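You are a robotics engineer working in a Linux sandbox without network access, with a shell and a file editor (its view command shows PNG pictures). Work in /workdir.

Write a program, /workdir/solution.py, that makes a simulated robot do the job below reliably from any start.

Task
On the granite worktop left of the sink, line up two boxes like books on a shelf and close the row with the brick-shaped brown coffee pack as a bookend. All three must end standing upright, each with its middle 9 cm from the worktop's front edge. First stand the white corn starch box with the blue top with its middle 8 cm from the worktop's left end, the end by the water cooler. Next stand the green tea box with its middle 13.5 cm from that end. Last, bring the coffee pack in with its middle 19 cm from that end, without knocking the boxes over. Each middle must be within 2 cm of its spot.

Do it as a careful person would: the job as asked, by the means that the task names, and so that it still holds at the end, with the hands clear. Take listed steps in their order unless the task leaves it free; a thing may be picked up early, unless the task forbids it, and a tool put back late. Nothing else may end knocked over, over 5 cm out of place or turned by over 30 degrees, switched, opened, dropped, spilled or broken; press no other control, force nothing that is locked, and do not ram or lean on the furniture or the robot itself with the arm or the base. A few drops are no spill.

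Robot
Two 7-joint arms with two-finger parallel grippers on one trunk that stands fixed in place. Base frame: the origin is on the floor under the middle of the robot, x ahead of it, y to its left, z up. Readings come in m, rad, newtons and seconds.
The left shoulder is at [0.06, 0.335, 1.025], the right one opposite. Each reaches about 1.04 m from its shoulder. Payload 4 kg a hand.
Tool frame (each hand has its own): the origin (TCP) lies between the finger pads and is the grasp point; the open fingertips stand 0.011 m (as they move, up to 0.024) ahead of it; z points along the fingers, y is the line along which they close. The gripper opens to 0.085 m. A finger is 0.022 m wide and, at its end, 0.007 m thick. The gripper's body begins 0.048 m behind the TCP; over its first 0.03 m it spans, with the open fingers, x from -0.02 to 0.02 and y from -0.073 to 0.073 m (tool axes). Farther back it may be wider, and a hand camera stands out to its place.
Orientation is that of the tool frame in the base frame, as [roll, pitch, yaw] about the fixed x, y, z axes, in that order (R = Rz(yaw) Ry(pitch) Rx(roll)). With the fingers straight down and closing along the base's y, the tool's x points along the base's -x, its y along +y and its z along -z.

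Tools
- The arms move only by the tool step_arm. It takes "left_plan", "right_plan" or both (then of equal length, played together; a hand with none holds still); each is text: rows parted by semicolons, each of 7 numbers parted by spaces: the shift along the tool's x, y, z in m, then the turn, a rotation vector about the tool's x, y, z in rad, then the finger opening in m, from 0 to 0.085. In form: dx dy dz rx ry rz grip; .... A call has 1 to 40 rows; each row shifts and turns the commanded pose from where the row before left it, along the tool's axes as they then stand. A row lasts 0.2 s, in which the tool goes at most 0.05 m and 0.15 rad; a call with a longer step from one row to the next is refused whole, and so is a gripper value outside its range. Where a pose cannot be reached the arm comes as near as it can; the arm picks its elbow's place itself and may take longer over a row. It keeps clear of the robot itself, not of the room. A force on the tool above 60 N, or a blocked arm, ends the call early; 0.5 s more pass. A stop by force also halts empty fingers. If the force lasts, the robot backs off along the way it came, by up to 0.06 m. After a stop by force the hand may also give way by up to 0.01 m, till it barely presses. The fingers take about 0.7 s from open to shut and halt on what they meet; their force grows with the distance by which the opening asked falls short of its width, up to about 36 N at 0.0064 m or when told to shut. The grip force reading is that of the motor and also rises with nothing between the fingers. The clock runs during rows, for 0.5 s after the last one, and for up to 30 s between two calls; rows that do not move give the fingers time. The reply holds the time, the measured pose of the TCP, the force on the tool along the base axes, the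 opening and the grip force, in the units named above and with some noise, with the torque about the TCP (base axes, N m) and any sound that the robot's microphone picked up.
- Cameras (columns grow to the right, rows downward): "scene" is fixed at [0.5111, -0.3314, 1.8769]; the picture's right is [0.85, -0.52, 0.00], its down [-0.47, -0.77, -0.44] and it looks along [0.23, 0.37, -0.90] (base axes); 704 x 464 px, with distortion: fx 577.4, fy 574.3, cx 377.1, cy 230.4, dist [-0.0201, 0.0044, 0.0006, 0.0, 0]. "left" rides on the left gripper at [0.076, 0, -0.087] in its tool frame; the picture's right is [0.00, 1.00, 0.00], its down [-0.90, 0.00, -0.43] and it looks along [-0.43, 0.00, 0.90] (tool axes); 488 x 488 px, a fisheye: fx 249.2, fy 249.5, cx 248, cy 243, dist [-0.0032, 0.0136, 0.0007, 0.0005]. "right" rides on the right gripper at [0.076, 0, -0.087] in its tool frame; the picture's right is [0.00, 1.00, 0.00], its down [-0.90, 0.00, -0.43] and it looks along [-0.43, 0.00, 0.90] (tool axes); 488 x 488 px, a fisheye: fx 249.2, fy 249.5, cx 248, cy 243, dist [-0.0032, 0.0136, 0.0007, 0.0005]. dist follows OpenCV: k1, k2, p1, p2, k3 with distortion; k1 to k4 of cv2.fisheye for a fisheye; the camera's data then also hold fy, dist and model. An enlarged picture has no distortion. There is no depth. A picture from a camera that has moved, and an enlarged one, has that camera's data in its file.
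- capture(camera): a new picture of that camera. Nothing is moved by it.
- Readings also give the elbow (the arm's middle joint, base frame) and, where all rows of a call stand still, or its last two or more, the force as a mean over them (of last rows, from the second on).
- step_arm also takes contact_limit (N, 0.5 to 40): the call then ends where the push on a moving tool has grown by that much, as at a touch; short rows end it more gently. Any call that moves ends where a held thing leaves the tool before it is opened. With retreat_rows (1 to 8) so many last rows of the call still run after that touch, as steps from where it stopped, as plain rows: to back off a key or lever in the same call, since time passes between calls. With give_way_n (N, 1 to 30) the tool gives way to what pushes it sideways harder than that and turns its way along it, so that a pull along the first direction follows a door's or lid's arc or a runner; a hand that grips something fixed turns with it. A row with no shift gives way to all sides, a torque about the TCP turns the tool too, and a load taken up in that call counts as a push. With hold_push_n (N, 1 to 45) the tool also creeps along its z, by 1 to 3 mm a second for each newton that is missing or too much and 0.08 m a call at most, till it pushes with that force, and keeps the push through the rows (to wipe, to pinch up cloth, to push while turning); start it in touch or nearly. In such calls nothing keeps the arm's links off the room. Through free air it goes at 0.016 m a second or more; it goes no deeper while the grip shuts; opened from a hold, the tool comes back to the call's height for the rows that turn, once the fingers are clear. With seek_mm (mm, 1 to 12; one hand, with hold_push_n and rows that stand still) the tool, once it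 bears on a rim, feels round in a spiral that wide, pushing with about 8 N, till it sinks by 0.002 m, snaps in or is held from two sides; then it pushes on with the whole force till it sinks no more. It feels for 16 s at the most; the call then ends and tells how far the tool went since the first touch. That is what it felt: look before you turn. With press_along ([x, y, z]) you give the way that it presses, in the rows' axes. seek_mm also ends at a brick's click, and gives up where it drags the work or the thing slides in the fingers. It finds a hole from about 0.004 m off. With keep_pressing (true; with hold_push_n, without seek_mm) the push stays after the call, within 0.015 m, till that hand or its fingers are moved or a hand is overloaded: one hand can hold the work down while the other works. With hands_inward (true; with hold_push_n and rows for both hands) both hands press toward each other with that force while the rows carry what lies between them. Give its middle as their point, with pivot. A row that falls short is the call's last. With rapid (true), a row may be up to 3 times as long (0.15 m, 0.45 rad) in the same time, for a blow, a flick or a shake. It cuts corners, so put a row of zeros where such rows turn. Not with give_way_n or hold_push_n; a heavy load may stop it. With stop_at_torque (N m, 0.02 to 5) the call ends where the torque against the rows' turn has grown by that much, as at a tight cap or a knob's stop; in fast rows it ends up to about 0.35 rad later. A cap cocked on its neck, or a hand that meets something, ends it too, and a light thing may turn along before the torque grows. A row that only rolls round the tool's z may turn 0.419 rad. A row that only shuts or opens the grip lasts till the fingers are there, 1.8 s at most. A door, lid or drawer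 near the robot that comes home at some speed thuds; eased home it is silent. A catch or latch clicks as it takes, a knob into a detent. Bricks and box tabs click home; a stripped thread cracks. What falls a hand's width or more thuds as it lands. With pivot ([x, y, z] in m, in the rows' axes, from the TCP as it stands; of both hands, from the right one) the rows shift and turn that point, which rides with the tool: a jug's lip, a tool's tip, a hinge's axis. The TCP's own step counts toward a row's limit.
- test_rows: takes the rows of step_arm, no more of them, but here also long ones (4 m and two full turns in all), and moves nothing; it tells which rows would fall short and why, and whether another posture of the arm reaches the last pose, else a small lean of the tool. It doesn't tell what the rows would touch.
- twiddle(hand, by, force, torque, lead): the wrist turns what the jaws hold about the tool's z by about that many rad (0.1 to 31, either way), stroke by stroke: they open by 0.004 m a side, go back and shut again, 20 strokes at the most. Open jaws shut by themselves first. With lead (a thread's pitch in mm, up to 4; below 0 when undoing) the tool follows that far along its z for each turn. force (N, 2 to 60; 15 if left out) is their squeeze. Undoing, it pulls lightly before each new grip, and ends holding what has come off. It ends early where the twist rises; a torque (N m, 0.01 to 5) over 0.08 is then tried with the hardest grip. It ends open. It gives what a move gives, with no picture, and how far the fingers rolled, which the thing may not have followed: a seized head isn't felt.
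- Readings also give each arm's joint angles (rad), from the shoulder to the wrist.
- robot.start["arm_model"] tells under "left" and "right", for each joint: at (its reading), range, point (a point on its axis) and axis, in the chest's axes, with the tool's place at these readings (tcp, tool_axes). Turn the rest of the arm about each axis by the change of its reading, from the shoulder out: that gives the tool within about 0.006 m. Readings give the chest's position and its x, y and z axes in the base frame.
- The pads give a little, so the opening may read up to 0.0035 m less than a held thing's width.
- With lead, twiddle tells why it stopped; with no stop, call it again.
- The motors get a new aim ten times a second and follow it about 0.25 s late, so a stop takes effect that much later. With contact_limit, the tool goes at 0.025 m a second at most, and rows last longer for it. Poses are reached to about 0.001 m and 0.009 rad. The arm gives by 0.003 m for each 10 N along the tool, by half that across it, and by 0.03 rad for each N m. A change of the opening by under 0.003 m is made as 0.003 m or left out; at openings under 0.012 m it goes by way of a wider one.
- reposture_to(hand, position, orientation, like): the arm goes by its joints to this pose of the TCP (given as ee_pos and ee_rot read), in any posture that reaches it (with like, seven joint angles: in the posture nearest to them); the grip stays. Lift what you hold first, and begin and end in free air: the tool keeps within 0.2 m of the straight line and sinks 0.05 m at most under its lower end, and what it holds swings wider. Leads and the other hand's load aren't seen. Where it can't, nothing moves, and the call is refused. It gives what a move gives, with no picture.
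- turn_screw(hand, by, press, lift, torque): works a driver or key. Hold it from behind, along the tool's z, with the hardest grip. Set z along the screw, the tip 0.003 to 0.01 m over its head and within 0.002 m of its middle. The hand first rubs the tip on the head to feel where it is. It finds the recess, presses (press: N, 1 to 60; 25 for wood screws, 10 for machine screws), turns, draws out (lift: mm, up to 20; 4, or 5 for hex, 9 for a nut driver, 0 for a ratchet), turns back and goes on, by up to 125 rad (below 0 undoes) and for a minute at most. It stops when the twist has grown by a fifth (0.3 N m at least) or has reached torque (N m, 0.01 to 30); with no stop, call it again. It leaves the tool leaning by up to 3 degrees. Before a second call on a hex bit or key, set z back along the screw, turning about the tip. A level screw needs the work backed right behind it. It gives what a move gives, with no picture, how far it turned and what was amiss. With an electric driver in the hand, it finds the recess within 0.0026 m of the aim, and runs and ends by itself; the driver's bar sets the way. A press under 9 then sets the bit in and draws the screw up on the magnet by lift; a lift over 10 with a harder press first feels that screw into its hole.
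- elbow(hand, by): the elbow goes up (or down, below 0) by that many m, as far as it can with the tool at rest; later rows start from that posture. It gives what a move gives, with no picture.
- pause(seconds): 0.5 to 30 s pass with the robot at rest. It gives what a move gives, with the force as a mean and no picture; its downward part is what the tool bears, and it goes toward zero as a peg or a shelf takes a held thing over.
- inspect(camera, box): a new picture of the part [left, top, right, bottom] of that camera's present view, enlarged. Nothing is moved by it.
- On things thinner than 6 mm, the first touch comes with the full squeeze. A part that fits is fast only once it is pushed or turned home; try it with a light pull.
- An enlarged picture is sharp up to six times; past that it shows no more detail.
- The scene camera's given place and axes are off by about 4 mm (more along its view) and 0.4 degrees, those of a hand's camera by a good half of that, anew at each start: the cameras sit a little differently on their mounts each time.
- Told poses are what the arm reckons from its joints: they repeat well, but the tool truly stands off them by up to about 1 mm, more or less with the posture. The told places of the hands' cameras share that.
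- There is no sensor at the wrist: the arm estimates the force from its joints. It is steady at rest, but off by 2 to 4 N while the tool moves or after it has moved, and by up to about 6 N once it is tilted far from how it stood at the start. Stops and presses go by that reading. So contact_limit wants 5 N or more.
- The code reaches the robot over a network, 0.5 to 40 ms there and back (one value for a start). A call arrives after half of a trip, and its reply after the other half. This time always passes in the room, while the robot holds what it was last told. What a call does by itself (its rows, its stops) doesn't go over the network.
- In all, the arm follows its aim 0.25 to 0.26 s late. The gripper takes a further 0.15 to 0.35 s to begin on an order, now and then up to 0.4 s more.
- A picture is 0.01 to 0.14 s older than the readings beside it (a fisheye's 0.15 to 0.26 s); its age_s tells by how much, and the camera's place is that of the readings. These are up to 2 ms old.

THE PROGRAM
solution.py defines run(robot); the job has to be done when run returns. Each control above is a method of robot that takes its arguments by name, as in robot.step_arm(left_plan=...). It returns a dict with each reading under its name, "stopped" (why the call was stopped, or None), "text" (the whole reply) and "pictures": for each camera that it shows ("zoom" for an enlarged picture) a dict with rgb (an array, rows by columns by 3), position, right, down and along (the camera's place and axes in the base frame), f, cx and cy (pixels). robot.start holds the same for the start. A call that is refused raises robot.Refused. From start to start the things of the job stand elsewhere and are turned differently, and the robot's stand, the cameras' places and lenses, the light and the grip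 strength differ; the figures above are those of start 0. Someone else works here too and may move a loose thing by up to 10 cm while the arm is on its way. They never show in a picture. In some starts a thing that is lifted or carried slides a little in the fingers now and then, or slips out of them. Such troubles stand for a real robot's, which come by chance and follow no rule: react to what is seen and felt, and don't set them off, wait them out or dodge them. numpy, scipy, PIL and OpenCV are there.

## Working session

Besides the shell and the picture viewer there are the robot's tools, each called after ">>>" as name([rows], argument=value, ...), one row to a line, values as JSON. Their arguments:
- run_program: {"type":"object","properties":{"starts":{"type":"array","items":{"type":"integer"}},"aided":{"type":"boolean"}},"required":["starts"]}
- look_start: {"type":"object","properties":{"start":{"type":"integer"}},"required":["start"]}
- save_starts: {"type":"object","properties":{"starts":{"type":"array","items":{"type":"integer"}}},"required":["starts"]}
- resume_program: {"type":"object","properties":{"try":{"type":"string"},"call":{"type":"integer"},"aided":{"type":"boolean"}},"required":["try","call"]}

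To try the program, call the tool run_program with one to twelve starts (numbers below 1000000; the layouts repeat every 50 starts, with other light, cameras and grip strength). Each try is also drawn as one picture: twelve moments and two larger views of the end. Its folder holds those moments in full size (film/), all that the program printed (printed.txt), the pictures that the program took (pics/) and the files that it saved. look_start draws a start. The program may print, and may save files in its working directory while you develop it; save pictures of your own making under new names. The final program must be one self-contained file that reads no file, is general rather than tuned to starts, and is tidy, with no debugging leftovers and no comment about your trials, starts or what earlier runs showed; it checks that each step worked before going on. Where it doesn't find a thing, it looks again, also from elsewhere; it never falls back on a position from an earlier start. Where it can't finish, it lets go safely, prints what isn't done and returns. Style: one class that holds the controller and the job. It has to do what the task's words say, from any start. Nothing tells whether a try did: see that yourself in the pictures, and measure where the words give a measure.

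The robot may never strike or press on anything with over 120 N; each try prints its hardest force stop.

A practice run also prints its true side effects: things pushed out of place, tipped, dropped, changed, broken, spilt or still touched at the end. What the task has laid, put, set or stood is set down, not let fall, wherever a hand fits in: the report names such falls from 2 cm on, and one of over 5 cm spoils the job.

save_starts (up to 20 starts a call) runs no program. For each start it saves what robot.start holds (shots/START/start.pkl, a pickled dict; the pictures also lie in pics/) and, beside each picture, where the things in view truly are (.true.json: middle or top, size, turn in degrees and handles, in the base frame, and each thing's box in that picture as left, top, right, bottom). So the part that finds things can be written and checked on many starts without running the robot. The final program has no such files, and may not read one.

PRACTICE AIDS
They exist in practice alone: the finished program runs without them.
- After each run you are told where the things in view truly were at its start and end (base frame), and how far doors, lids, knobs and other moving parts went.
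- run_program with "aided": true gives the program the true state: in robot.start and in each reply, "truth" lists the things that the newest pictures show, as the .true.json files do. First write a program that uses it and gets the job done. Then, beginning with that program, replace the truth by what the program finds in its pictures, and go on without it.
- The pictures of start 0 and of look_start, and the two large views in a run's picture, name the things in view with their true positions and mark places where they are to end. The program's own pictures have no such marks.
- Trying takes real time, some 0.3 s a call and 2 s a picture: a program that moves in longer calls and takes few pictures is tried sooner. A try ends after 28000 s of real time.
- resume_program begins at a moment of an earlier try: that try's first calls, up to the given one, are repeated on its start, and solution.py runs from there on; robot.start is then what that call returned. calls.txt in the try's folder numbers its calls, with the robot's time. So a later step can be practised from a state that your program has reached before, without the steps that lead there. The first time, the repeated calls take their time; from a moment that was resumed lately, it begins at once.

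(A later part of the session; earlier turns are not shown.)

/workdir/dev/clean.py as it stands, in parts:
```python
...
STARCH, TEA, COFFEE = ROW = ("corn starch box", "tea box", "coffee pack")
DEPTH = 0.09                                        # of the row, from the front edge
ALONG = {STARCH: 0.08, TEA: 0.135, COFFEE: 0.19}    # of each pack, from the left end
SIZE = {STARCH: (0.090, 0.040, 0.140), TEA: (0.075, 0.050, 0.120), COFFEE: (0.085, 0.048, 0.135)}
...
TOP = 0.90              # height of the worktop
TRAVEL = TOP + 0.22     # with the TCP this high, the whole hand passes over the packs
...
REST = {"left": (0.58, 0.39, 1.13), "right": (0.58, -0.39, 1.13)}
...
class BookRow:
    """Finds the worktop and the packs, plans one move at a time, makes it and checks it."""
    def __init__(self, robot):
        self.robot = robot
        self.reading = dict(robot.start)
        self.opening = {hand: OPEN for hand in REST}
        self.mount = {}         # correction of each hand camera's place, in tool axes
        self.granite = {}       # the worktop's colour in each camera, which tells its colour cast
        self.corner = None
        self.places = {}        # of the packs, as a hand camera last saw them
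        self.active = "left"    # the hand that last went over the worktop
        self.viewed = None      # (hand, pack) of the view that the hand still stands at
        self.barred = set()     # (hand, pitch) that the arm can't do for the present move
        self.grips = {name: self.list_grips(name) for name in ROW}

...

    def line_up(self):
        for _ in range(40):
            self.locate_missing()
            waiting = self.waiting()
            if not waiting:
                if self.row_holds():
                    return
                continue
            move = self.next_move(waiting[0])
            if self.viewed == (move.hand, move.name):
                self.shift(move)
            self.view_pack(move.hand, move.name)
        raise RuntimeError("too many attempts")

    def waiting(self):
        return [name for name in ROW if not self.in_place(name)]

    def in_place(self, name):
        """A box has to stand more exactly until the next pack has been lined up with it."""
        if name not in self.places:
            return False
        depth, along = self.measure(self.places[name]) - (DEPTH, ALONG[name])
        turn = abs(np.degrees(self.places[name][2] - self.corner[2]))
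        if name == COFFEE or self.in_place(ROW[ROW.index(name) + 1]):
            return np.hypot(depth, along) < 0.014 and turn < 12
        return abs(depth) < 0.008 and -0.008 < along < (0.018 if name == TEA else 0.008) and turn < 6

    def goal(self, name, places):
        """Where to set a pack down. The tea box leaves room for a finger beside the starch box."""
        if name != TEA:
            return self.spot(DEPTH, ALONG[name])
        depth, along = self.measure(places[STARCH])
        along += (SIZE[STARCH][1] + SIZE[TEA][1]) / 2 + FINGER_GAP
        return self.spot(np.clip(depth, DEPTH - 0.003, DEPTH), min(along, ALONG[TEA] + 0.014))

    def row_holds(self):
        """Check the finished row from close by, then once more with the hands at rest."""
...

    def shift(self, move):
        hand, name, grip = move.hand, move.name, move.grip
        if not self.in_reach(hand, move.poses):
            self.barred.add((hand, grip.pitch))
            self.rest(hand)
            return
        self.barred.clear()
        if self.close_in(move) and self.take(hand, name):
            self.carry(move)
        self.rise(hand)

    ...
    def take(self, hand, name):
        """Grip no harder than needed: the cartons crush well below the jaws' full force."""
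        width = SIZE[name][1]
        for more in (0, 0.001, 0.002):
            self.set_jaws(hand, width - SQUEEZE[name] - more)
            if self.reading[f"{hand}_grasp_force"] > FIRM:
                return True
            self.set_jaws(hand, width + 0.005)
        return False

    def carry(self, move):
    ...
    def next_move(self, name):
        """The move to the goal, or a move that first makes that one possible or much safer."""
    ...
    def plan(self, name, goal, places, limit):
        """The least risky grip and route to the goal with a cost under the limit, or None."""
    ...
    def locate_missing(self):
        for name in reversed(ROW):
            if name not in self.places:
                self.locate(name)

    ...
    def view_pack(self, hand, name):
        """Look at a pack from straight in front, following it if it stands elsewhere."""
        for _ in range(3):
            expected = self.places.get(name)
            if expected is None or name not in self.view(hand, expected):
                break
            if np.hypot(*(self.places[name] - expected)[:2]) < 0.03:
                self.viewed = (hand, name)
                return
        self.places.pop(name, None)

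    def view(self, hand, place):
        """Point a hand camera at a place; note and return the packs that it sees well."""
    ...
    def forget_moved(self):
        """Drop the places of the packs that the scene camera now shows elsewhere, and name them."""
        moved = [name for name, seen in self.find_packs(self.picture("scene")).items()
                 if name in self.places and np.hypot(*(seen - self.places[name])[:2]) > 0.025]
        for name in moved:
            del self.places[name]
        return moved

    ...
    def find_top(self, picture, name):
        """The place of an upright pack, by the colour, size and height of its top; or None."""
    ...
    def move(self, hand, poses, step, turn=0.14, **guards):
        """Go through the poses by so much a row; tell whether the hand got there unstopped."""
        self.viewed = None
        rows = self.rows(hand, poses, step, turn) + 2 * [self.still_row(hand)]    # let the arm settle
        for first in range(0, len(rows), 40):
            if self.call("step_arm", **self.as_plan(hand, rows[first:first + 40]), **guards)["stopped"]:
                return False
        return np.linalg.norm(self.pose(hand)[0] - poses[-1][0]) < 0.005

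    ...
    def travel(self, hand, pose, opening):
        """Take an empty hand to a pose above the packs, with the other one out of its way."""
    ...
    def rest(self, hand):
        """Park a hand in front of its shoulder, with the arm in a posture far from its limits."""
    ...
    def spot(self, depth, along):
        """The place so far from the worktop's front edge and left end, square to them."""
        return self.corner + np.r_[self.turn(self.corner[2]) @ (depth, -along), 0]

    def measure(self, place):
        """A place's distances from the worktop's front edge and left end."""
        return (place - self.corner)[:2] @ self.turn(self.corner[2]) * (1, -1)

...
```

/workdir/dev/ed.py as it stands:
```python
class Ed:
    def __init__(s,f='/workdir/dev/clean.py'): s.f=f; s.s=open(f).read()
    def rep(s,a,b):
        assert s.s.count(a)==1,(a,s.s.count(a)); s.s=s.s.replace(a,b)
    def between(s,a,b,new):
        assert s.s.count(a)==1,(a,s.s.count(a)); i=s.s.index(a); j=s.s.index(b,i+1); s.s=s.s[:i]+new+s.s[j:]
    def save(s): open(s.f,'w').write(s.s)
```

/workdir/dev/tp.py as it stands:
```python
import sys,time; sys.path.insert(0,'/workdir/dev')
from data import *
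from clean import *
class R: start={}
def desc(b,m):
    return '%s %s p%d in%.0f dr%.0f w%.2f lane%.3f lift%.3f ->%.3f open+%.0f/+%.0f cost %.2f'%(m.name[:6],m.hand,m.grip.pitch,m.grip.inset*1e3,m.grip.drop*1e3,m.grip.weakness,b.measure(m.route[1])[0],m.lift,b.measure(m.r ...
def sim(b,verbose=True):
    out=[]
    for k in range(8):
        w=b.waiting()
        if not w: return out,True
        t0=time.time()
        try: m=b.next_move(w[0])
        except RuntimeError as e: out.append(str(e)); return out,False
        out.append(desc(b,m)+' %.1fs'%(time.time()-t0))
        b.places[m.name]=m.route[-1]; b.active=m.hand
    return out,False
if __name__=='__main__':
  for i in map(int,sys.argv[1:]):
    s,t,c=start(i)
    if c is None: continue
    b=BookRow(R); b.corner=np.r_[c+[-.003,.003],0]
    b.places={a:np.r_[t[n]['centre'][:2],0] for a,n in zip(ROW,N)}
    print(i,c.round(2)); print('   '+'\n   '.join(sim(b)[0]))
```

```bash
cd /workdir && (cd dev; pkill -f fz2.py; OMP_NUM_THREADS=1 nohup python fz2.py d 400 500 0.3 > fz_y.txt 2>&1 &) ; python - <<'E'
import glob,re
for d in sorted(glob.glob('/workdir/runs/009*')+glob.glob('/workdir/runs/01[01]*')):
    L=open(d+'/events.txt').read().split('\n'); out=[]
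    for i,l in enumerate(L):
        if ' TAKE ' in l:
            fs=[]; j=i-1
            while j>0 and 'NEAR' not in L[j]:
                m=re.search(r' w ([\d.]+) ([\d.]+)$',L[j])
                if m and float(m[2])>1: fs.append(m[2])
                j-=1
            out.append(l.split()[3][:3]+':'+'/'.join(fs[::-1]))
    print(d[-11:],' '.join(out))
E
```

```text
009_start10 cor:8.4 tea:8.2 tea:7.7 tea:8.2 cof:15.4 cof:15.6
009_start15 cor:7.4 tea:6.7/10.1 cof:14.1 cof:14.3
/009_start2 cor:5.1/9.0 cof:11.1 tea:5.1/6.4/8.7 tea:6.2/7.0/9.2 cof:11.0 cof:11.0
009_start25 cor:6.0/7.5 tea:5.8/7.4 tea:5.4/7.3 cof:10.9 cof:10.4
009_start29 tea:8.0 cor:9.5 tea:7.7
/009_start4 cor:7.4 tea:9.4 tea:5.5/8.9 cof:13.8 cof:14.4
/009_start6 cor:6.2/8.2 tea:6.0/7.7 tea:6.5/8.0 cof:11.4 cof:12.2
/009_start7 cor:5.4/5.9/7.9 tea:4.7/5.8/8.2 tea:4.9/5.7/8.4 cof:8.3 cof:9.4
/009_start8 cor:5.8/11.3 tea:8.8 tea:6.5/8.4 cof:14.5 cof:13.9
/009_start9 cor:6.6/8.7 tea:6.3/8.7
010_start11 cor:4.4/5.8/7.8 tea:4.4/4.8/7.4 tea:4.6/5.0/7.6 tea:3.2/5.7/7.4 cof:8.0 cof:8.6
010_start12 cor:8.0 tea:10.7 tea:6.9/11.0 cof:15.5 cof:14.6
010_start13 cor:5.6/6.3/8.8 tea:5.4/6.4/8.9 tea:5.3/5.6/8.4 cof:10.5 cof:10.1
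010_start14 cor:6.8/9.2 tea:8.6 tea:6.7/7.7 cof:11.0 cof:12.8
010_start16 cor:10.8 tea:10.4 tea:8.0 cof:20.6 cof:20.1
010_start17 cor:5.9/10.0 tea:5.8/8.5 tea:6.6/7.3 cof:13.2 cof:13.3
010_start18 cor:7.8 tea:6.9/9.1 tea:6.5/8.6 cof:13.0 cof:12.9
010_start19 cor:8.6 tea:7.1 tea:7.1 cof:16.9 cof:16.6
010_start20 cor:9.1 tea:6.2/8.7 tea:6.6/9.0 cof:14.5 cof:14.1
010_start21 cor:7.2 tea:7.4 tea:6.6/10.1 cof:16.2 cof:19.2
010_start29 tea:8.4 cor:9.4 tea:8.1 tea:8.6 cof:16.7 cof:16.0
/010_start9 cor:6.5/8.2 tea:6.2/8.4 tea:6.6/7.8 cof:12.4 cof:12.2
/011_start0 cor:7.3 tea:6.9/10.3 tea:6.2/10.1 cof:19.5 cof:20.2
/011_start1 cor:8.9 tea:8.2 tea:8.3 cof:22.9 cof:24.0
011_start22 cor:5.3/7.4 tea:4.6/5.4/7.7 tea:2.9/5.1/7.6 cof:9.0 cof:8.7
011_start23 cor:6.1/9.6 tea:5.4/9.7 tea:5.3/9.4 cof:12.1 cof:12.4
011_start24 cor:8.8 cor:6.9/12.9 tea:7.0/10.0 tea:8.4 cof:18.6 cof:19.0
011_start26 cor:8.5 tea:9.7 tea:8.0 cof:16.4 cof:17.0
011_start27 cor:5.6/8.6 tea:7.1 tea:4.6/6.8/9.1 cof:11.1 cof:11.1
011_start28 cor:5.6/7.3 tea:5.4/7.0/9.3 tea:4.0/6.0/9.7 cof:11.0 cof:10.3
/011_start3 cor:10.5 tea:8.0 tea:7.7 cof:22.0 cof:25.5
/011_start5 cor:8.6 tea:7.2 tea:10.7 cof:16.9 cof:20.5
```

```bash
cd /workdir/dev && python - <<'E'
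from ed import Ed
e=Ed()
e.rep('for more in (0, 0.001, 0.002):','for more in (0, 0.001, 0.002, 0.003, 0.004):')
e.rep('''        self.travel(hand, (np.r_[position[:2], TRAVEL], axes), move.pick_opening)
        above''','''        if not self.travel(hand, (np.r_[position[:2], TRAVEL], axes), move.pick_opening):
            return False
        above''')
e.save()
E
python -m pyflakes clean.py; awk '{ if (length($0)>112) print FILENAME": "FNR": "length($0) }' clean.py; cat clean.py tail.py > ../solution.py
```

```text
clean.py: 241: 114
clean.py: 514: 114
python3.13: No module named pyflakes
```

>>> run_program(starts=[50,52,56,57,58,60,65,66,72,75,76,79])

```text
start 50: the program ran to its end; ended at 279 s after 150 calls; force stops 0; side effects: none; picture: runs/012_start50/film.png
truly, at the start (base frame, m): corn starch box middle [0.818, 0.001, 0.97], turned 0.0 degrees; granite worktop left end top [0.83, -0.02, 0.9], turned -90.0 degrees; mate tea box middle [0.806, -0.094, 0.96], turned 0.0 degrees; coffee pack middle [0.724, -0.283, 0.967], turned 0.0 degrees
truly, at the end (base frame, m): corn starch box middle [0.766, 0.232, 0.97], turned 0.0 degrees; granite worktop left end top [0.83, -0.02, 0.9], turned -90.0 degrees; mate tea box middle [0.765, 0.175, 0.96], turned -1.0 degrees; coffee pack middle [0.763, 0.124, 0.967], turned 0.0 degrees
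truly, parts that move: sandwich toaster switch turns from -10 (shut) to 10 (open) degrees: -10 at the start, -10 to -10 on the way, -10 at the end; sandwich toaster lid turns from 0 (shut) to 96 (open) degrees: -0 at the start, -0 to -0 on the way, -0 at the end; sink cabinet top drawer slides from 0 (shut) to 360 (open) mm: 0 at the start, 0 to 0 on the way, 0 at the end; sink cabinet second drawer slides from 0 (shut) to 360 (open) mm: 0 at the start, 0 to 0 on the way, 0 at the end
All three stand on their spots.
corL9 teaL10 teaL12 cofR20 cofL19 t=279

start 52: the program ran to its end; ended at 307 s after 164 calls; force stops 0; side effects: none; picture: runs/012_start52/film.png
truly, at the start (base frame, m): corn starch box middle [0.737, -0.13, 0.97], turned 0.0 degrees; granite worktop left end top [0.83, -0.12, 0.9], turned -90.0 degrees; mate tea box middle [0.872, -0.198, 0.96], turned 0.0 degrees; coffee pack middle [0.837, -0.275, 0.967], turned 0.0 degrees
truly, at the end (base frame, m): corn starch box middle [0.765, 0.135, 0.97], turned 0.0 degrees; granite worktop left end top [0.83, -0.12, 0.9], turned -90.0 degrees; mate tea box middle [0.765, 0.077, 0.96], turned 0.0 degrees; coffee pack middle [0.767, 0.024, 0.967], turned 0.0 degrees
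truly, parts that move: sandwich toaster switch turns from -10 (shut) to 10 (open) degrees: -10 at the start, -10 to -10 on the way, -10 at the end; sandwich toaster lid turns from 0 (shut) to 96 (open) degrees: -0 at the start, -0 to -0 on the way, -0 at the end; sink cabinet second drawer slides from 0 (shut) to 360 (open) mm: 0 at the start, 0 to 0 on the way, 0 at the end
All three stand on their spots.
corR10 cofR19 teaR15 teaL12 cofR19 cofR18 t=307

start 56: the program ran to its end; ended at 284 s after 145 calls; force stops 0; side effects: none; picture: runs/012_start56/film.png
truly, at the start (base frame, m): corn starch box middle [0.778, 0.066, 0.97], turned 0.0 degrees; granite worktop left end top [0.88, -0.02, 0.9], turned -90.0 degrees; mate tea box middle [0.778, -0.073, 0.96], turned 0.0 degrees; coffee pack middle [0.877, -0.134, 0.967], turned 0.0 degrees
truly, at the end (base frame, m): corn starch box middle [0.814, 0.237, 0.97], turned 0.0 degrees; granite worktop left end top [0.88, -0.02, 0.9], turned -90.0 degrees; mate tea box middle [0.814, 0.18, 0.96], turned 0.0 degrees; coffee pack middle [0.818, 0.126, 0.967], turned 0.0 degrees
truly, parts that move: sandwich toaster switch turns from -10 (shut) to 10 (open) degrees: -10 at the start, -10 to -10 on the way, -10 at the end; sandwich toaster lid turns from 0 (shut) to 96 (open) degrees: -0 at the start, -0 to -0 on the way, -0 at the end; sink cabinet top drawer slides from 0 (shut) to 360 (open) mm: 0 at the start, 0 to 0 on the way, 0 at the end; sink cabinet second drawer slides from 0 (shut) to 360 (open) mm: 0 at the start, 0 to 0 on the way, 0 at the end
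All three stand on their spots.
corL8 teaL9 teaL9 cofR15 cofL14 t=284

start 57: the program ran to its end; ended at 252 s after 144 calls; force stops 0; side effects: none; picture: runs/012_start57/film.png
truly, at the start (base frame, m): corn starch box middle [0.725, -0.11, 0.97], turned 0.0 degrees; granite worktop left end top [0.83, -0.12, 0.9], turned -90.0 degrees; mate tea box middle [0.727, -0.204, 0.96], turned 0.0 degrees; coffee pack middle [0.88, -0.249, 0.967], turned 0.0 degrees
truly, at the end (base frame, m): corn starch box middle [0.77, 0.135, 0.97], turned 0.0 degrees; granite worktop left end top [0.83, -0.12, 0.9], turned -90.0 degrees; mate tea box middle [0.766, 0.079, 0.96], turned 0.0 degrees; coffee pack middle [0.77, 0.025, 0.967], turned 0.0 degrees
truly, parts that move: sandwich toaster switch turns from -10 (shut) to 10 (open) degrees: -10 at the start, -10 to -10 on the way, -10 at the end; sandwich toaster lid turns from 0 (shut) to 96 (open) degrees: -0 at the start, -0 to -0 on the way, -0 at the end; sink cabinet second drawer slides from 0 (shut) to 360 (open) mm: 0 at the start, 0 to 0 on the way, 0 at the end
All three stand on their spots.
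corR8 teaR8 teaL8 cofR12 cofR12 t=252

start 58: the program ran to its end; ended at 314 s after 182 calls; force stops 0; side effects: none; picture: runs/012_start58/film.png
truly, at the start (base frame, m): corn starch box middle [0.712, -0.087, 0.97], turned 0.0 degrees; granite worktop left end top [0.83, -0.07, 0.9], turned -90.0 degrees; mate tea box middle [0.795, -0.149, 0.96], turned 0.0 degrees; coffee pack middle [0.733, -0.317, 0.967], turned 0.0 degrees
truly, at the end (base frame, m): corn starch box middle [0.766, 0.183, 0.97], turned 0.0 degrees; granite worktop left end top [0.83, -0.07, 0.9], turned -90.0 degrees; mate tea box middle [0.767, 0.127, 0.96], turned 0.0 degrees; coffee pack middle [0.768, 0.073, 0.967], turned 0.0 degrees
truly, parts that move: sandwich toaster switch turns from -10 (shut) to 10 (open) degrees: -10 at the start, -10 to -10 on the way, -10 at the end; sink cabinet top drawer slides from 0 (shut) to 360 (open) mm: 0 at the start, 0 to 0 on the way, 0 at the end; sandwich toaster lid turns from 0 (shut) to 96 (open) degrees: -0 at the start, -0 to -0 on the way, -0 at the end; sink cabinet second drawer slides from 0 (shut) to 360 (open) mm: 0 at the start, 0 to 0 on the way, 0 at the end
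 172.5 #83 STOP scene stopped in row 40 (left hand): the force on the tool changed by as much as was a [4.2, -0.3, 2.6] 0.074 0.0
All three stand on their spots.
corL9 corL11 teaR8 teaL teaL11 cofR16 cofL16 t=314

start 60: the program ran to its end; ended at 272 s after 147 calls; force stops 0; side effects: none; picture: runs/012_start60/film.png
truly, at the start (base frame, m): corn starch box middle [0.851, 0.019, 0.97], turned 0.0 degrees; granite worktop left end top [0.78, -0.07, 0.9], turned -90.0 degrees; mate tea box middle [0.764, -0.124, 0.96], turned 0.0 degrees; coffee pack middle [0.862, -0.255, 0.967], turned 0.0 degrees
truly, at the end (base frame, m): corn starch box middle [0.716, 0.181, 0.97], turned 0.0 degrees; granite worktop left end top [0.78, -0.07, 0.9], turned -90.0 degrees; mate tea box middle [0.717, 0.126, 0.96], turned -1.0 degrees; coffee pack middle [0.718, 0.073, 0.967], turned 0.0 degrees; white saucer middle [0.88, 0.15, 0.91], turned -90.0 degrees
truly, parts that move: sandwich toaster switch turns from -10 (shut) to 10 (open) degrees: -10 at the start, -10 to -10 on the way, -10 at the end; sandwich toaster lid turns from 0 (shut) to 96 (open) degrees: -0 at the start, -0 to -0 on the way, -0 at the end; sink cabinet second drawer slides from 0 (shut) to 360 (open) mm: 0 at the start, 0 to 0 on the way, 0 at the end
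All three stand on their spots.
corL10 teaR10 teaL8 cofR13 cofR14 t=272

start 65: the program ran to its end; ended at 304 s after 125 calls; force stops 0; side effects: none; picture: runs/012_start65/film.png
truly, at the start (base frame, m): corn starch box middle [0.808, -0.079, 0.97], turned 0.0 degrees; mate tea box middle [0.847, -0.138, 0.96], turned 0.0 degrees; coffee pack middle [0.859, -0.204, 0.967], turned 0.0 degrees
truly, at the end (base frame, m): corn starch box middle [0.77, 0.183, 0.97], turned -1.0 degrees; granite worktop left end top [0.83, -0.07, 0.9], turned -90.0 degrees; mate tea box middle [0.766, 0.117, 0.96], turned 0.0 degrees; coffee pack middle [0.765, 0.067, 0.967], turned 0.0 degrees
truly, parts that move: sandwich toaster switch turns from -10 (shut) to 10 (open) degrees: -10 at the start, -10 to -10 on the way, -10 at the end; sandwich toaster lid turns from 0 (shut) to 96 (open) degrees: -0 at the start, -0 to -0 on the way, -0 at the end; sink cabinet second drawer slides from 0 (shut) to 360 (open) mm: 0 at the start, 0 to 0 on the way, 0 at the end
All three stand on their spots.
corL12 teaL8 cofR16 cofL15 t=304

start 66: the program ran to its end; ended at 260 s after 141 calls; force stops 0; side effects: none; picture: runs/012_start66/film.png
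truly, at the start (base frame, m): corn starch box middle [0.792, -0.093, 0.97], turned 0.0 degrees; granite worktop left end top [0.88, -0.12, 0.9], turned -90.0 degrees; mate tea box middle [0.76, -0.17, 0.96], turned 0.0 degrees; coffee pack middle [0.864, -0.351, 0.967], turned 0.0 degrees
truly, at the end (base frame, m): corn starch box middle [0.816, 0.135, 0.97], turned 0.0 degrees; granite worktop left end top [0.88, -0.12, 0.9], turned -90.0 degrees; mate tea box middle [0.816, 0.078, 0.96], turned 0.0 degrees; coffee pack middle [0.817, 0.024, 0.967], turned 0.0 degrees
truly, parts that move: sandwich toaster switch turns from -10 (shut) to 10 (open) degrees: -10 at the start, -10 to -10 on the way, -10 at the end; sandwich toaster lid turns from 0 (shut) to 96 (open) degrees: -0 at the start, -0 to -0 on the way, -0 at the end; sink cabinet top drawer slides from 0 (shut) to 360 (open) mm: 0 at the start, 0 to 0 on the way, 0 at the end; sink cabinet second drawer slides from 0 (shut) to 360 (open) mm: 0 at the start, 0 to 0 on the way, 0 at the end
All three stand on their spots.
corL8 teaR10 teaL7 cofR17 cofR17 t=260

start 72: the program ran to its end; ended at 246 s after 139 calls; force stops 0; side effects: none; picture: runs/012_start72/film.png
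truly, at the start (base frame, m): corn starch box middle [0.708, -0.043, 0.97], turned 0.0 degrees; granite worktop left end top [0.83, -0.12, 0.9], turned -90.0 degrees; mate tea box middle [0.714, -0.131, 0.96], turned 0.0 degrees; coffee pack middle [0.738, -0.242, 0.967], turned 0.0 degrees
truly, at the end (base frame, m): corn starch box middle [0.768, 0.133, 0.97], turned 0.0 degrees; granite worktop left end top [0.83, -0.12, 0.9], turned -90.0 degrees; mate tea box middle [0.768, 0.078, 0.96], turned 0.0 degrees; coffee pack middle [0.771, 0.023, 0.967], turned 0.0 degrees
truly, parts that move: sandwich toaster switch turns from -10 (shut) to 10 (open) degrees: -10 at the start, -10 to -10 on the way, -10 at the end; sink cabinet top drawer slides from 0 (shut) to 360 (open) mm: 0 at the start, 0 to 0 on the way, 0 at the end; sandwich toaster lid turns from 0 (shut) to 96 (open) degrees: -0 at the start, -0 to -0 on the way, -0 at the end; sink cabinet second drawer slides from 0 (shut) to 360 (open) mm: 0 at the start, 0 to 0 on the way, 0 at the end
All three stand on their spots.
corL13 teaR10 teaL9 cofR16 cofR16 t=246

start 75: the program ran to its end; ended at 292 s after 142 calls; force stops 0; side effects: none; picture: runs/012_start75/film.png
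truly, at the start (base frame, m): corn starch box middle [0.917, -0.016, 0.97], turned 0.0 degrees; granite worktop left end top [0.88, -0.07, 0.9], turned -90.0 degrees; mate tea box middle [0.855, -0.14, 0.96], turned 0.0 degrees; coffee pack middle [0.972, -0.157, 0.967], turned 0.0 degrees
truly, at the end (base frame, m): corn starch box middle [0.817, 0.184, 0.97], turned 0.0 degrees; granite worktop left end top [0.88, -0.07, 0.9], turned -90.0 degrees; mate tea box middle [0.818, 0.128, 0.96], turned 0.0 degrees; coffee pack middle [0.818, 0.074, 0.967], turned 0.0 degrees
truly, parts that move: sandwich toaster switch turns from -10 (shut) to 10 (open) degrees: -10 at the start, -10 to -10 on the way, -10 at the end; sandwich toaster lid turns from 0 (shut) to 96 (open) degrees: -0 at the start, -0 to -0 on the way, -0 at the end; sink cabinet top drawer slides from 0 (shut) to 360 (open) mm: 0 at the start, 0 to 0 on the way, 0 at the end; sink cabinet second drawer slides from 0 (shut) to 360 (open) mm: 0 at the start, 0 to 0 on the way, 0 at the end
All three stand on their spots.
corL7 teaR7 teaL7 cofR15 cofL18 t=292

start 76: the program ran to its end; ended at 253 s after 141 calls; force stops 0; side effects: none; picture: runs/012_start76/film.png
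truly, at the start (base frame, m): corn starch box middle [0.71, 0.084, 0.97], turned 0.0 degrees; granite worktop left end top [0.78, -0.02, 0.9], turned -90.0 degrees; mate tea box middle [0.654, -0.08, 0.96], turned 0.0 degrees; coffee pack middle [0.775, -0.188, 0.967], turned 0.0 degrees
truly, at the end (base frame, m): corn starch box middle [0.711, 0.232, 0.97], turned 0.0 degrees; granite worktop left end top [0.78, -0.02, 0.9], turned -90.0 degrees; mate tea box middle [0.713, 0.177, 0.96], turned 0.0 degrees; coffee pack middle [0.717, 0.123, 0.967], turned 0.0 degrees; white saucer middle [0.88, 0.2, 0.91], turned -90.0 degrees
truly, parts that move: sandwich toaster switch turns from -10 (shut) to 10 (open) degrees: -10 at the start, -10 to -10 on the way, -10 at the end; sandwich toaster lid turns from 0 (shut) to 96 (open) degrees: -0 at the start, -0 to -0 on the way, -0 at the end; sink cabinet top drawer slides from 0 (shut) to 360 (open) mm: 0 at the start, 0 to 0 on the way, 0 at the end; sink cabinet second drawer slides from 0 (shut) to 360 (open) mm: 0 at the start, 0 to 0 on the way, 0 at the end
All three stand on their spots.
corL8 teaL11 teaL8 cofR16 cofL17 t=253

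start 79: the program ran to its end; ended at 483 s after 223 calls; force stops 0; side effects: none; picture: runs/012_start79/film.png
truly, at the start (base frame, m): corn starch box middle [0.734, -0.089, 0.97], turned 0.0 degrees; granite worktop left end top [0.78, -0.12, 0.9], turned -90.0 degrees; mate tea box middle [0.699, -0.152, 0.96], turned 0.0 degrees; coffee pack middle [0.744, -0.267, 0.967], turned 0.0 degrees
truly, at the end (base frame, m): corn starch box middle [0.717, 0.135, 0.97], turned 0.0 degrees; granite worktop left end top [0.78, -0.12, 0.9], turned -90.0 degrees; mate tea box middle [0.709, 0.07, 0.96], turned 1.0 degrees; coffee pack middle [0.717, -0.026, 0.967], turned 0.0 degrees; steel flask lid middle [0.915, -0.11, 1.065], turned -90.0 degrees
truly, parts that move: sandwich toaster switch turns from -10 (shut) to 10 (open) degrees: -10 at the start, -10 to -10 on the way, -10 at the end; sandwich toaster lid turns from 0 (shut) to 96 (open) degrees: -0 at the start, -0 to -0 on the way, -0 at the end
Stopped: too many attempts
Not done: coffee pack.
teaR8 corR8 teaR9 teaR10 cofR20 t=483
```

```bash
cd /workdir && grep -E "CORNER|VIEW|SHIFT|TRUTH|TAKE|STOP|NEAR.*False|REACH|FORGOT" runs/012_start79/events.txt | cut -c1-200 | head -40; echo; sed -n '/SHIFT tea bo left/,/NEAR/p' runs/012_start58/events.txt | cut -c1-250 | head -12;  grep -E "CORNER|VIEW|SHIFT|TAKE|STOP" runs/012_start58/events.txt | cut -c1-200 | head -14; grep -E "CORNER|VIEW|SHIFT|TAKE|STOP" runs/012_start65/events.txt | cut -c1-200
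```

```text
  19.7 #9 CORNER [0.6266 0.2135 0.0064] {'left': array([-2.4, -1.6,  5.4]), 'right': array([-2.2, -2.4, -0.2])}
  24.6 #13 VIEW right [('corn s', array([ 0.734, -0.089,  0.003])), ('tea bo', array([ 0.7  , -0.153,  0.017])), ('coffee', array([ 0.744, -0.267,  0.005]))]
  33.6 #15 VIEW right [('corn s', array([ 0.735, -0.089,  0.003])), ('tea bo', array([ 0.7  , -0.152,  0.003])), ('coffee', array([ 0.744, -0.266,  0.002]))]
  33.6 #15 SHIFT tea bo right p50 in0 dr28 lane0.090 lift0.012 ->0.400 +24/+16 cost 1.20
  58.3 #25 TAKE tea box True 0.0497 7.5 asked 0.0475
  73.2 #32 VIEW right [('corn s', array([ 0.735, -0.089,  0.01 ])), ('tea bo', array([ 0.719, -0.186,  0.003])), ('coffee', array([ 0.744, -0.266,  0.   ]))]
  75.6 #34 VIEW right [('corn s', array([ 0.735, -0.089,  0.001])), ('tea bo', array([ 0.718, -0.186,  0.007])), ('coffee', array([ 0.744, -0.265,  0.   ]))]
  75.6 #34 SHIFT corn s right p60 in18 dr20 lane0.090 lift0.012 ->0.080 +16/+16 cost 0.75
  92.3 #44 TAKE corn starch box True 0.0397 8.3 asked 0.0375
 109.8 #51 VIEW right [('corn s', array([0.719, 0.135, 0.007]))]
 118.5 #53 VIEW right [('tea bo', array([ 0.719, -0.185,  0.005])), ('coffee', array([ 0.744, -0.266,  0.002]))]
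 118.5 #53 SHIFT tea bo right p60 in18 dr20 lane0.090 lift0.012 ->0.220 +16/+16 cost 0.41
 140.5 #63 TAKE tea box True 0.0497 8.7 asked 0.0475
 149.4 #66 STOP lower stopped in row 9 (right hand): the force on the tool changed by as much as was a [-2.3, -4.4, -3.3] 0.0491 7.5
 151.3 #67 STOP lower stopped in row 7 (right hand): the force on the tool changed by as much as was a [-1.8, -4.5, -3.5] 0.0491 7.3
 157.7 #71 VIEW right [('corn s', array([0.718, 0.135, 0.01 ])), ('tea bo', array([ 0.715, -0.006,  0.007]))]
 157.7 #71 SHIFT tea bo right p90 in3 dr28 lane0.090 lift0.012 ->0.144 +24/+5 cost 1.78
 177.2 #81 TAKE tea box True 0.0491 9.9 asked 0.0475
 184.1 #84 STOP lower stopped in row 9 (right hand): the force on the tool changed by as much as was a [-3.0, -3.7, -2.6] 0.0497 7.4
 185.9 #85 STOP lower stopped in row 6 (right hand): the force on the tool changed by as much as was a [-3.0, -3.7, -3.3] 0.0491 6.6
 192.7 #89 VIEW right [('corn s', array([0.718, 0.136, 0.008])), ('tea bo', array([0.71 , 0.071, 0.022]))]
 199.5 #91 VIEW right [('coffee', array([ 0.744, -0.267,  0.004]))]
 199.5 #91 SHIFT coffee right p50 in18 dr20 lane0.090 lift0.012 ->0.240 +24/+16 cost 0.52
 218.9 #101 TAKE coffee pack True 0.0475 19.5 asked 0.0435
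 237.8 #108 VIEW right [('corn s', array([0.717, 0.135, 0.012])), ('tea bo', array([0.708, 0.07 , 0.003])), ('coffee', array([ 0.716, -0.026,  0.003]))]
 250.7 #110 VIEW right [('corn s', array([0.719, 0.136, 0.008])), ('tea bo', array([0.711, 0.071, 0.02 ])), ('coffee', array([ 0.718, -0.025,  0.002]))]
 253.1 #112 VIEW right [('corn s', array([0.718, 0.135, 0.01 ])), ('tea bo', array([0.709, 0.071, 0.009])), ('coffee', array([ 0.717, -0.026, -0.002]))]
 266.8 #114 VIEW right [('corn s', array([0.719, 0.137, 0.011])), ('tea bo', array([0.71 , 0.071, 0.018])), ('coffee', array([ 0.718, -0.025,  0.003]))]
 269.2 #116 VIEW right [('corn s', array([0.718, 0.135, 0.011])), ('tea bo', array([0.709, 0.071, 0.011])), ('coffee', array([ 0.717, -0.026,  0.003]))]
 281.2 #118 VIEW right [('corn s', array([0.718, 0.135, 0.01 ])), ('tea bo', array([0.71 , 0.07 , 0.021])), ('coffee', array([ 0.717, -0.025,  0.001]))]
 283.5 #120 VIEW right [('corn s', array([0.718, 0.135, 0.009])), ('tea bo', array([0.709, 0.071, 0.007])), ('coffee', array([ 0.717, -0.026,  0.003]))]
 296.3 #122 VIEW right [('corn s', array([0.718, 0.135, 0.009])), ('tea bo', array([0.71 , 0.07 , 0.019])), ('coffee', array([ 0.717, -0.025,  0.001]))]
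 298.6 #124 VIEW right [('corn s', array([0.718, 0.136, 0.013])), ('tea bo', array([0.709, 0.071, 0.004])), ('coffee', array([ 0.717, -0.025, -0.002]))]
 311.5 #126 VIEW right [('corn s', array([0.718, 0.136, 0.006])), ('tea bo', array([0.71 , 0.07 , 0.023])), ('coffee', array([ 0.717, -0.025,  0.   ]))]
 313.8 #128 VIEW right [('corn s', array([0.717, 0.135, 0.013])), ('tea bo', array([0.708, 0.071, 0.007])), ('coffee', array([ 0.717, -0.026,  0.003]))]
 325.8 #130 VIEW right [('corn s', array([0.719, 0.136, 0.007])), ('tea bo', array([0.71 , 0.071, 0.017])), ('coffee', array([ 0.718, -0.025,  0.001]))]
 328.1 #132 VIEW right [('corn s', array([0.718, 0.135, 0.01 ])), ('tea bo', array([0.709, 0.071, 0.006])), ('coffee', array([ 0.717, -0.026,  0.003]))]
 341.4 #134 VIEW right [('corn s', array([0.718, 0.136, 0.008])), ('tea bo', array([0.71 , 0.071, 0.026])), ('coffee', array([ 0.718, -0.025,  0.001]))]
 343.7 #136 VIEW right [('corn s', array([0.718, 0.136, 0.01 ])), ('tea bo', array([0.709, 0.071, 0.011])), ('coffee', array([ 0.717, -0.026,  0.001]))]
 357.5 #138 VIEW right [('corn s', array([0.718, 0.136, 0.01 ])), ('tea bo', array([0.71 , 0.071, 0.021])), ('coffee', array([ 0.717, -0.025, -0.   ]))]

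 156.6 #77 SHIFT tea bo left p90 in0 dr28 lane0.090 lift0.012 ->0.146 +24/+5 cost 1.72
 159.8 #78 step l [0.7261 0.0415 1.1197] j [0.642, 0.649, -0.042, 1.794, 2.358, 1.054, -2.651] el [0.27 0.18 1.36] F [1.3, -1.8, -1.1] w 0.074 0.1
 163.0 #80 step l [0.7259 0.0423 1.0793] j [0.646, 0.724, -0.03, 1.826, 2.41, 1.121, -2.744] el [0.29 0.17 1.34] F [-0.6, -3.0, 0.3] w 0.074 0.0
 163.0 #81 NEAR tea box True
 178.8 #86 SHIFT tea bo left p90 in0 dr28 lane0.090 lift0.012 ->0.145 +24/+5 cost 1.72
 182.0 #87 step l [0.7262 0.0409 1.1191] j [0.654, 0.651, -0.028, 1.792, 2.351, 1.049, -2.656] el [0.26 0.18 1.36] F [2.7, -1.7, 0.6] w 0.074 0.0
 185.1 #89 step l [0.7261 0.0405 1.08  ] j [0.672, 0.728, -0.01, 1.808, 2.37, 1.115, -2.731] el [0.28 0.16 1.34] F [1.8, -2.6, 1.0] w 0.074 0.0
 185.1 #90 NEAR tea box True
  19.5 #9 CORNER [ 0.6772  0.262  -0.0021] {'left': array([-3. , -0.2,  1.8]), 'right': array([-0.6, -1.4, -2. ])}
  24.0 #13 VIEW right [('corn s', array([ 0.711, -0.088,  0.004])), ('tea bo', array([ 0.794, -0.149,  0.007])), ('coffee', array([ 0.732, -0.317,  0.003]))]
  30.7 #16 VIEW left [('corn s', array([ 0.713, -0.087, -0.007])), ('tea bo', array([ 0.796, -0.149, -0.006]))]
  30.7 #16 SHIFT corn s left p60 in18 dr20 lane0.090 lift0.012 ->0.080 +24/+16 cost 0.65
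  47.1 #26 TAKE corn starch box True 0.0396 8.7 asked 0.0375
  58.3 #29 STOP lower stopped in row 7 (left hand): the force on the tool changed by as much as was as [0.1, -3.6, -1.6] 0.04 10.0
  59.7 #30 STOP lower stopped in row 4 (left hand): the force on the tool changed by as much as was as [0.8, -1.9, -1.7] 0.04 10.2
  65.5 #34 VIEW left [('corn s', array([0.754, 0.182, 0.002]))]
  65.5 #34 SHIFT corn s left p60 in18 dr20 lane0.090 lift0.012 ->0.080 +24/+16 cost 0.12
  83.9 #46 TAKE corn starch box True 0.0392 11.4 asked 0.0365
  97.8 #53 VIEW left [('corn s', array([ 0.766,  0.182, -0.01 ]))]
 109.3 #56 VIEW right [('tea bo', array([ 0.795, -0.148,  0.004])), ('coffee', array([ 0.735, -0.314,  0.005]))]
 109.3 #56 SHIFT tea bo right p70 in21 dr20 lane0.090 lift0.012 ->0.220 +24/+16 cost 0.38
 132.0 #66 TAKE tea box True 0.0497 7.6 asked 0.0475
  19.2 #9 CORNER [ 0.6777  0.2635 -0.0052] {'left': array([ 1.6, -2.6, -0.6]), 'right': array([-1.8,  0.8, -1.8])}
  24.8 #13 VIEW right [('corn s', array([ 0.809, -0.08 ,  0.008])), ('tea bo', array([ 0.848, -0.138,  0.003])), ('coffee', array([ 0.859, -0.204, -0.004]))]
  32.2 #16 VIEW left [('corn s', array([ 0.808, -0.079,  0.004])), ('tea bo', array([ 0.846, -0.137,  0.012])), ('coffee', array([ 0.857, -0.202,  0.004]))]
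  32.2 #16 SHIFT corn s left p60 in15 dr28 lane0.090 lift0.012 ->0.080 +24/+16 cost 0.82
  51.3 #28 TAKE corn starch box True 0.0392 11.6 asked 0.0365
  62.0 #31 STOP lower stopped in row 5 (left hand): the force on the tool changed by as much as was as [0.9, -1.0, 3.1] 0.0392 12.2
  63.8 #32 STOP lower stopped in row 6 (left hand): the force on the tool changed by as much as was as [0.5, -1.2, 2.4] 0.0392 12.1
  69.9 #36 VIEW left [('corn s', array([ 0.769,  0.183, -0.012]))]
 116.7 #40 VIEW left [('tea bo', array([ 0.846, -0.138,  0.006])), ('coffee', array([ 0.857, -0.203,  0.002]))]
 116.7 #40 SHIFT tea bo left p90 in-6 dr28 lane0.090 lift0.012 ->0.145 +8/+5 cost 6.46
 164.7 #50 TAKE tea box True 0.0493 7.7 asked 0.0475
 186.5 #57 VIEW left [('corn s', array([ 0.769,  0.183, -0.009])), ('tea bo', array([ 0.766,  0.118, -0.001]))]
 210.7 #61 VIEW right [('coffee', array([ 0.859, -0.204,  0.007]))]
 210.7 #61 SHIFT coffee right p70 in21 dr20 lane0.090 lift0.012 ->0.240 +24/+10 cost 0.57
 230.1 #71 TAKE coffee pack True 0.0475 15.6 asked 0.0435
 242.7 #74 STOP lower stopped in row 14 (right hand): the force on the tool changed by as much as was  [-2.9, 1.1, 0.9] 0.0475 15.3
 251.7 #79 VIEW right [('corn s', array([ 0.769,  0.182, -0.007])), ('tea bo', array([ 0.766,  0.117, -0.008])), ('coffee', array([ 0.765,  0.022, -0.01 ]))]
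 262.2 #83 VIEW left [('corn s', array([ 0.768,  0.181, -0.009])), ('tea bo', array([ 0.765,  0.117, -0.005])), ('coffee', array([ 0.764,  0.021, -0.012]))]
 262.2 #83 SHIFT coffee left p90 in12 dr1 lane0.090 lift0.005 ->0.190 +24/+16 cost 2.14
 278.5 #92 TAKE coffee pack True 0.0475 15.3 asked 0.0435
 287.4 #95 STOP lower stopped in row 9 (left hand): the force on the tool changed by as much as was as [0.7, -1.2, 4.0] 0.0475 15.2
 289.5 #96 STOP lower stopped in row 8 (left hand): the force on the tool changed by as much as was as [0.1, -2.2, 3.8] 0.0475 15.4
 296.3 #100 VIEW left [('corn s', array([ 0.769,  0.181, -0.017])), ('tea bo', array([ 0.765,  0.116, -0.018])), ('coffee', array([ 0.764,  0.066, -0.008]))]
 298.3 #102 VIEW left [('corn s', array([ 0.769,  0.182, -0.007])), ('tea bo', array([ 0.765,  0.117, -0.002])), ('coffee', array([ 0.764,  0.067, -0.004]))]
```

```bash
cd /workdir/dev && cp clean.py clean_012.py && python - <<'E'
from ed import Ed
e=Ed()
e.rep('''        self.viewed = None      # (hand, pack) of the view that the hand still stands at
''','')
e.rep('''        self.active = "left" ''','''        self.passed = {}        # whether each pack was on its spot when last seen
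        self.active = "left" ''')
e.between('    def line_up(self):','    def goal(self','''    def line_up(self):
        for _ in range(30):
            self.locate_missing()
            waiting = self.waiting()
            if waiting:
                move = self.confirm(self.next_move(waiting[0]))
                if move:
                    self.shift(move)
                    self.view_pack(move.hand, move.name)
            elif self.row_holds():
                return
        raise RuntimeError("too many attempts")

    def waiting(self):
        """The packs that are not known to stand on their spots, in their order."""
        self.passed.update({name: self.in_place(name) for name in self.places})
        return [name for name in ROW if name not in self.places or not self.passed[name]]

    def in_place(self, name):
        """A box is judged more strictly at first, so that another view can't undo the verdict.

        The tea box may stand a finger's room short of its spot: the coffee pack closes that gap.
        """
        depth, along = self.measure(self.places[name]) - (DEPTH, ALONG[name])
        if name == TEA:
            along -= np.clip(along, 0, 0.010)
        if name == COFFEE and TEA in self.places and self.measure(self.places[TEA])[1] > ALONG[TEA] + 0.014:
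            return False
        skew = (self.places[name][2] - self.corner[2]) * SIZE[name][0] / 2
        slack = 0.012 if name == COFFEE or self.passed.get(name) else 0.008
        return np.linalg.norm([depth, along, skew]) < slack

''')
e.rep('''    def shift(self, move):
''','''    def confirm(self, move):
        """Look at the pack with the hand that is to take it, and plan the same move from that view."""
        if not self.view_pack(move.hand, move.name):
            return None
        fresh = self.plan(move.name, move.route[-1], self.places, move.cost + 2)
        return fresh if fresh and fresh.hand == move.hand else None

    def shift(self, move):
''')
e.rep('''                self.viewed = (hand, name)
                return
        self.places.pop(name, None)
''','''                return True
        self.places.pop(name, None)
        return False
''')
e.rep('''        self.viewed = None
        rows = self.rows''','''        rows = self.rows''')
e.save()
E
grep -n "viewed" clean.py; grep -c OK fz_y.txt; grep -c FAIL fz_y.txt; grep -A14 FAIL fz_y.txt | cut -c1-150 | head -60
```

```text
86
0
```

```bash
cd /workdir/dev && python - <<'E'
from ed import Ed
e=Ed()
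e.rep('move.cost + 2)','move.cost + 1)')
e.between('''        spot = self.spot(DEPTH, ALONG[TEA])
        seen =''','''        for hand in REST:
            self.rest(hand)
        self.forget_moved()''','''        seen = self.view(self.active, self.places[TEA])
        for name in ROW:
            if name not in seen:
                self.view_pack(self.active, name)
''')
e.save()
E
cat > t6.py <<'E'
import sys,glob,pickle,collections; sys.path.insert(0,'/workdir/dev')
from clean import *
class R: start={}
b=BookRow(R); n_=0; ims=[]; rng=np.random.default_rng(0)
def proj(pic,P):
    r=P-pic['position']; x,y,z=(r@pic[a] for a in ('right','down','along')); return np.c_[pic['cx']+pic['f']*x/z,pic['cy']+pic['f']*y/z]
for d in sorted(sum([glob.glob('/workdir/runs/'+a) for a in sys.argv[1:]],[])):
    log=pickle.load(open(d+'/log.pkl','rb'))
    for r in [r for r in log if r['cam']=='scene' and r['corner'] is not None and 'scene' in r['granite']][::3]:
        b.corner=r['corner']; b.granite=r['granite']
        for n in ROW:
            t=r['truth'].get(n); c=np.array(t['centre']) if t else np.r_[r['places'].get(n,[np.nan]*3)[:2],0]
            if np.isnan(c[0]): continue
            pic=dict(r['pic'],camera='scene'); im=pic['rgb'].copy(); l,w,h=SIZE[n]
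            # hide all or part of the top
            x0,x1,y0,y1=[(-.7,.7,-.7,.7),(-.7,rng.uniform(-.3,.3),-.7,.7),(-.7,.7,-.7,rng.uniform(-.3,.3)),(-.7,.7,rng.uniform(-.3,.3),.7)][rng.integers(4)]
            P=np.array([[c[0]+a*l,c[1]+e*w,TOP+h] for a,e in ((x0,y0),(x1,y0),(x1,y1),(x0,y1))])
            g=int(rng.choice([25,150])); cv2.fillConvexPoly(im,proj(pic,P).astype(np.int32),(g,g,g)); pic['rgb']=im.astype(np.float32)
            f=b.find_top(pic,n); n_+=1
            if f is not None and np.hypot(*(f[:2]-c[:2]))>.02: print(d[-11:],r['n'],n,(f[:2]-c[:2]).round(3),round(np.degrees(f[2])),flush=True)
print(n_)
E
python t6.py '01[012]*'
```

```text
010_start13 114 coffee pack [-0.002 -0.029] 0
010_start17 108 coffee pack [0.026 0.004] 1
011_start22 130 coffee pack [ 0.01  -0.023] -90
011_start23 112 tea box [0.021 0.019] -90
011_start24 158 coffee pack [-0.009 -0.024] 1
012_start50 14 coffee pack [ 0.02  -0.004] 0
581
```

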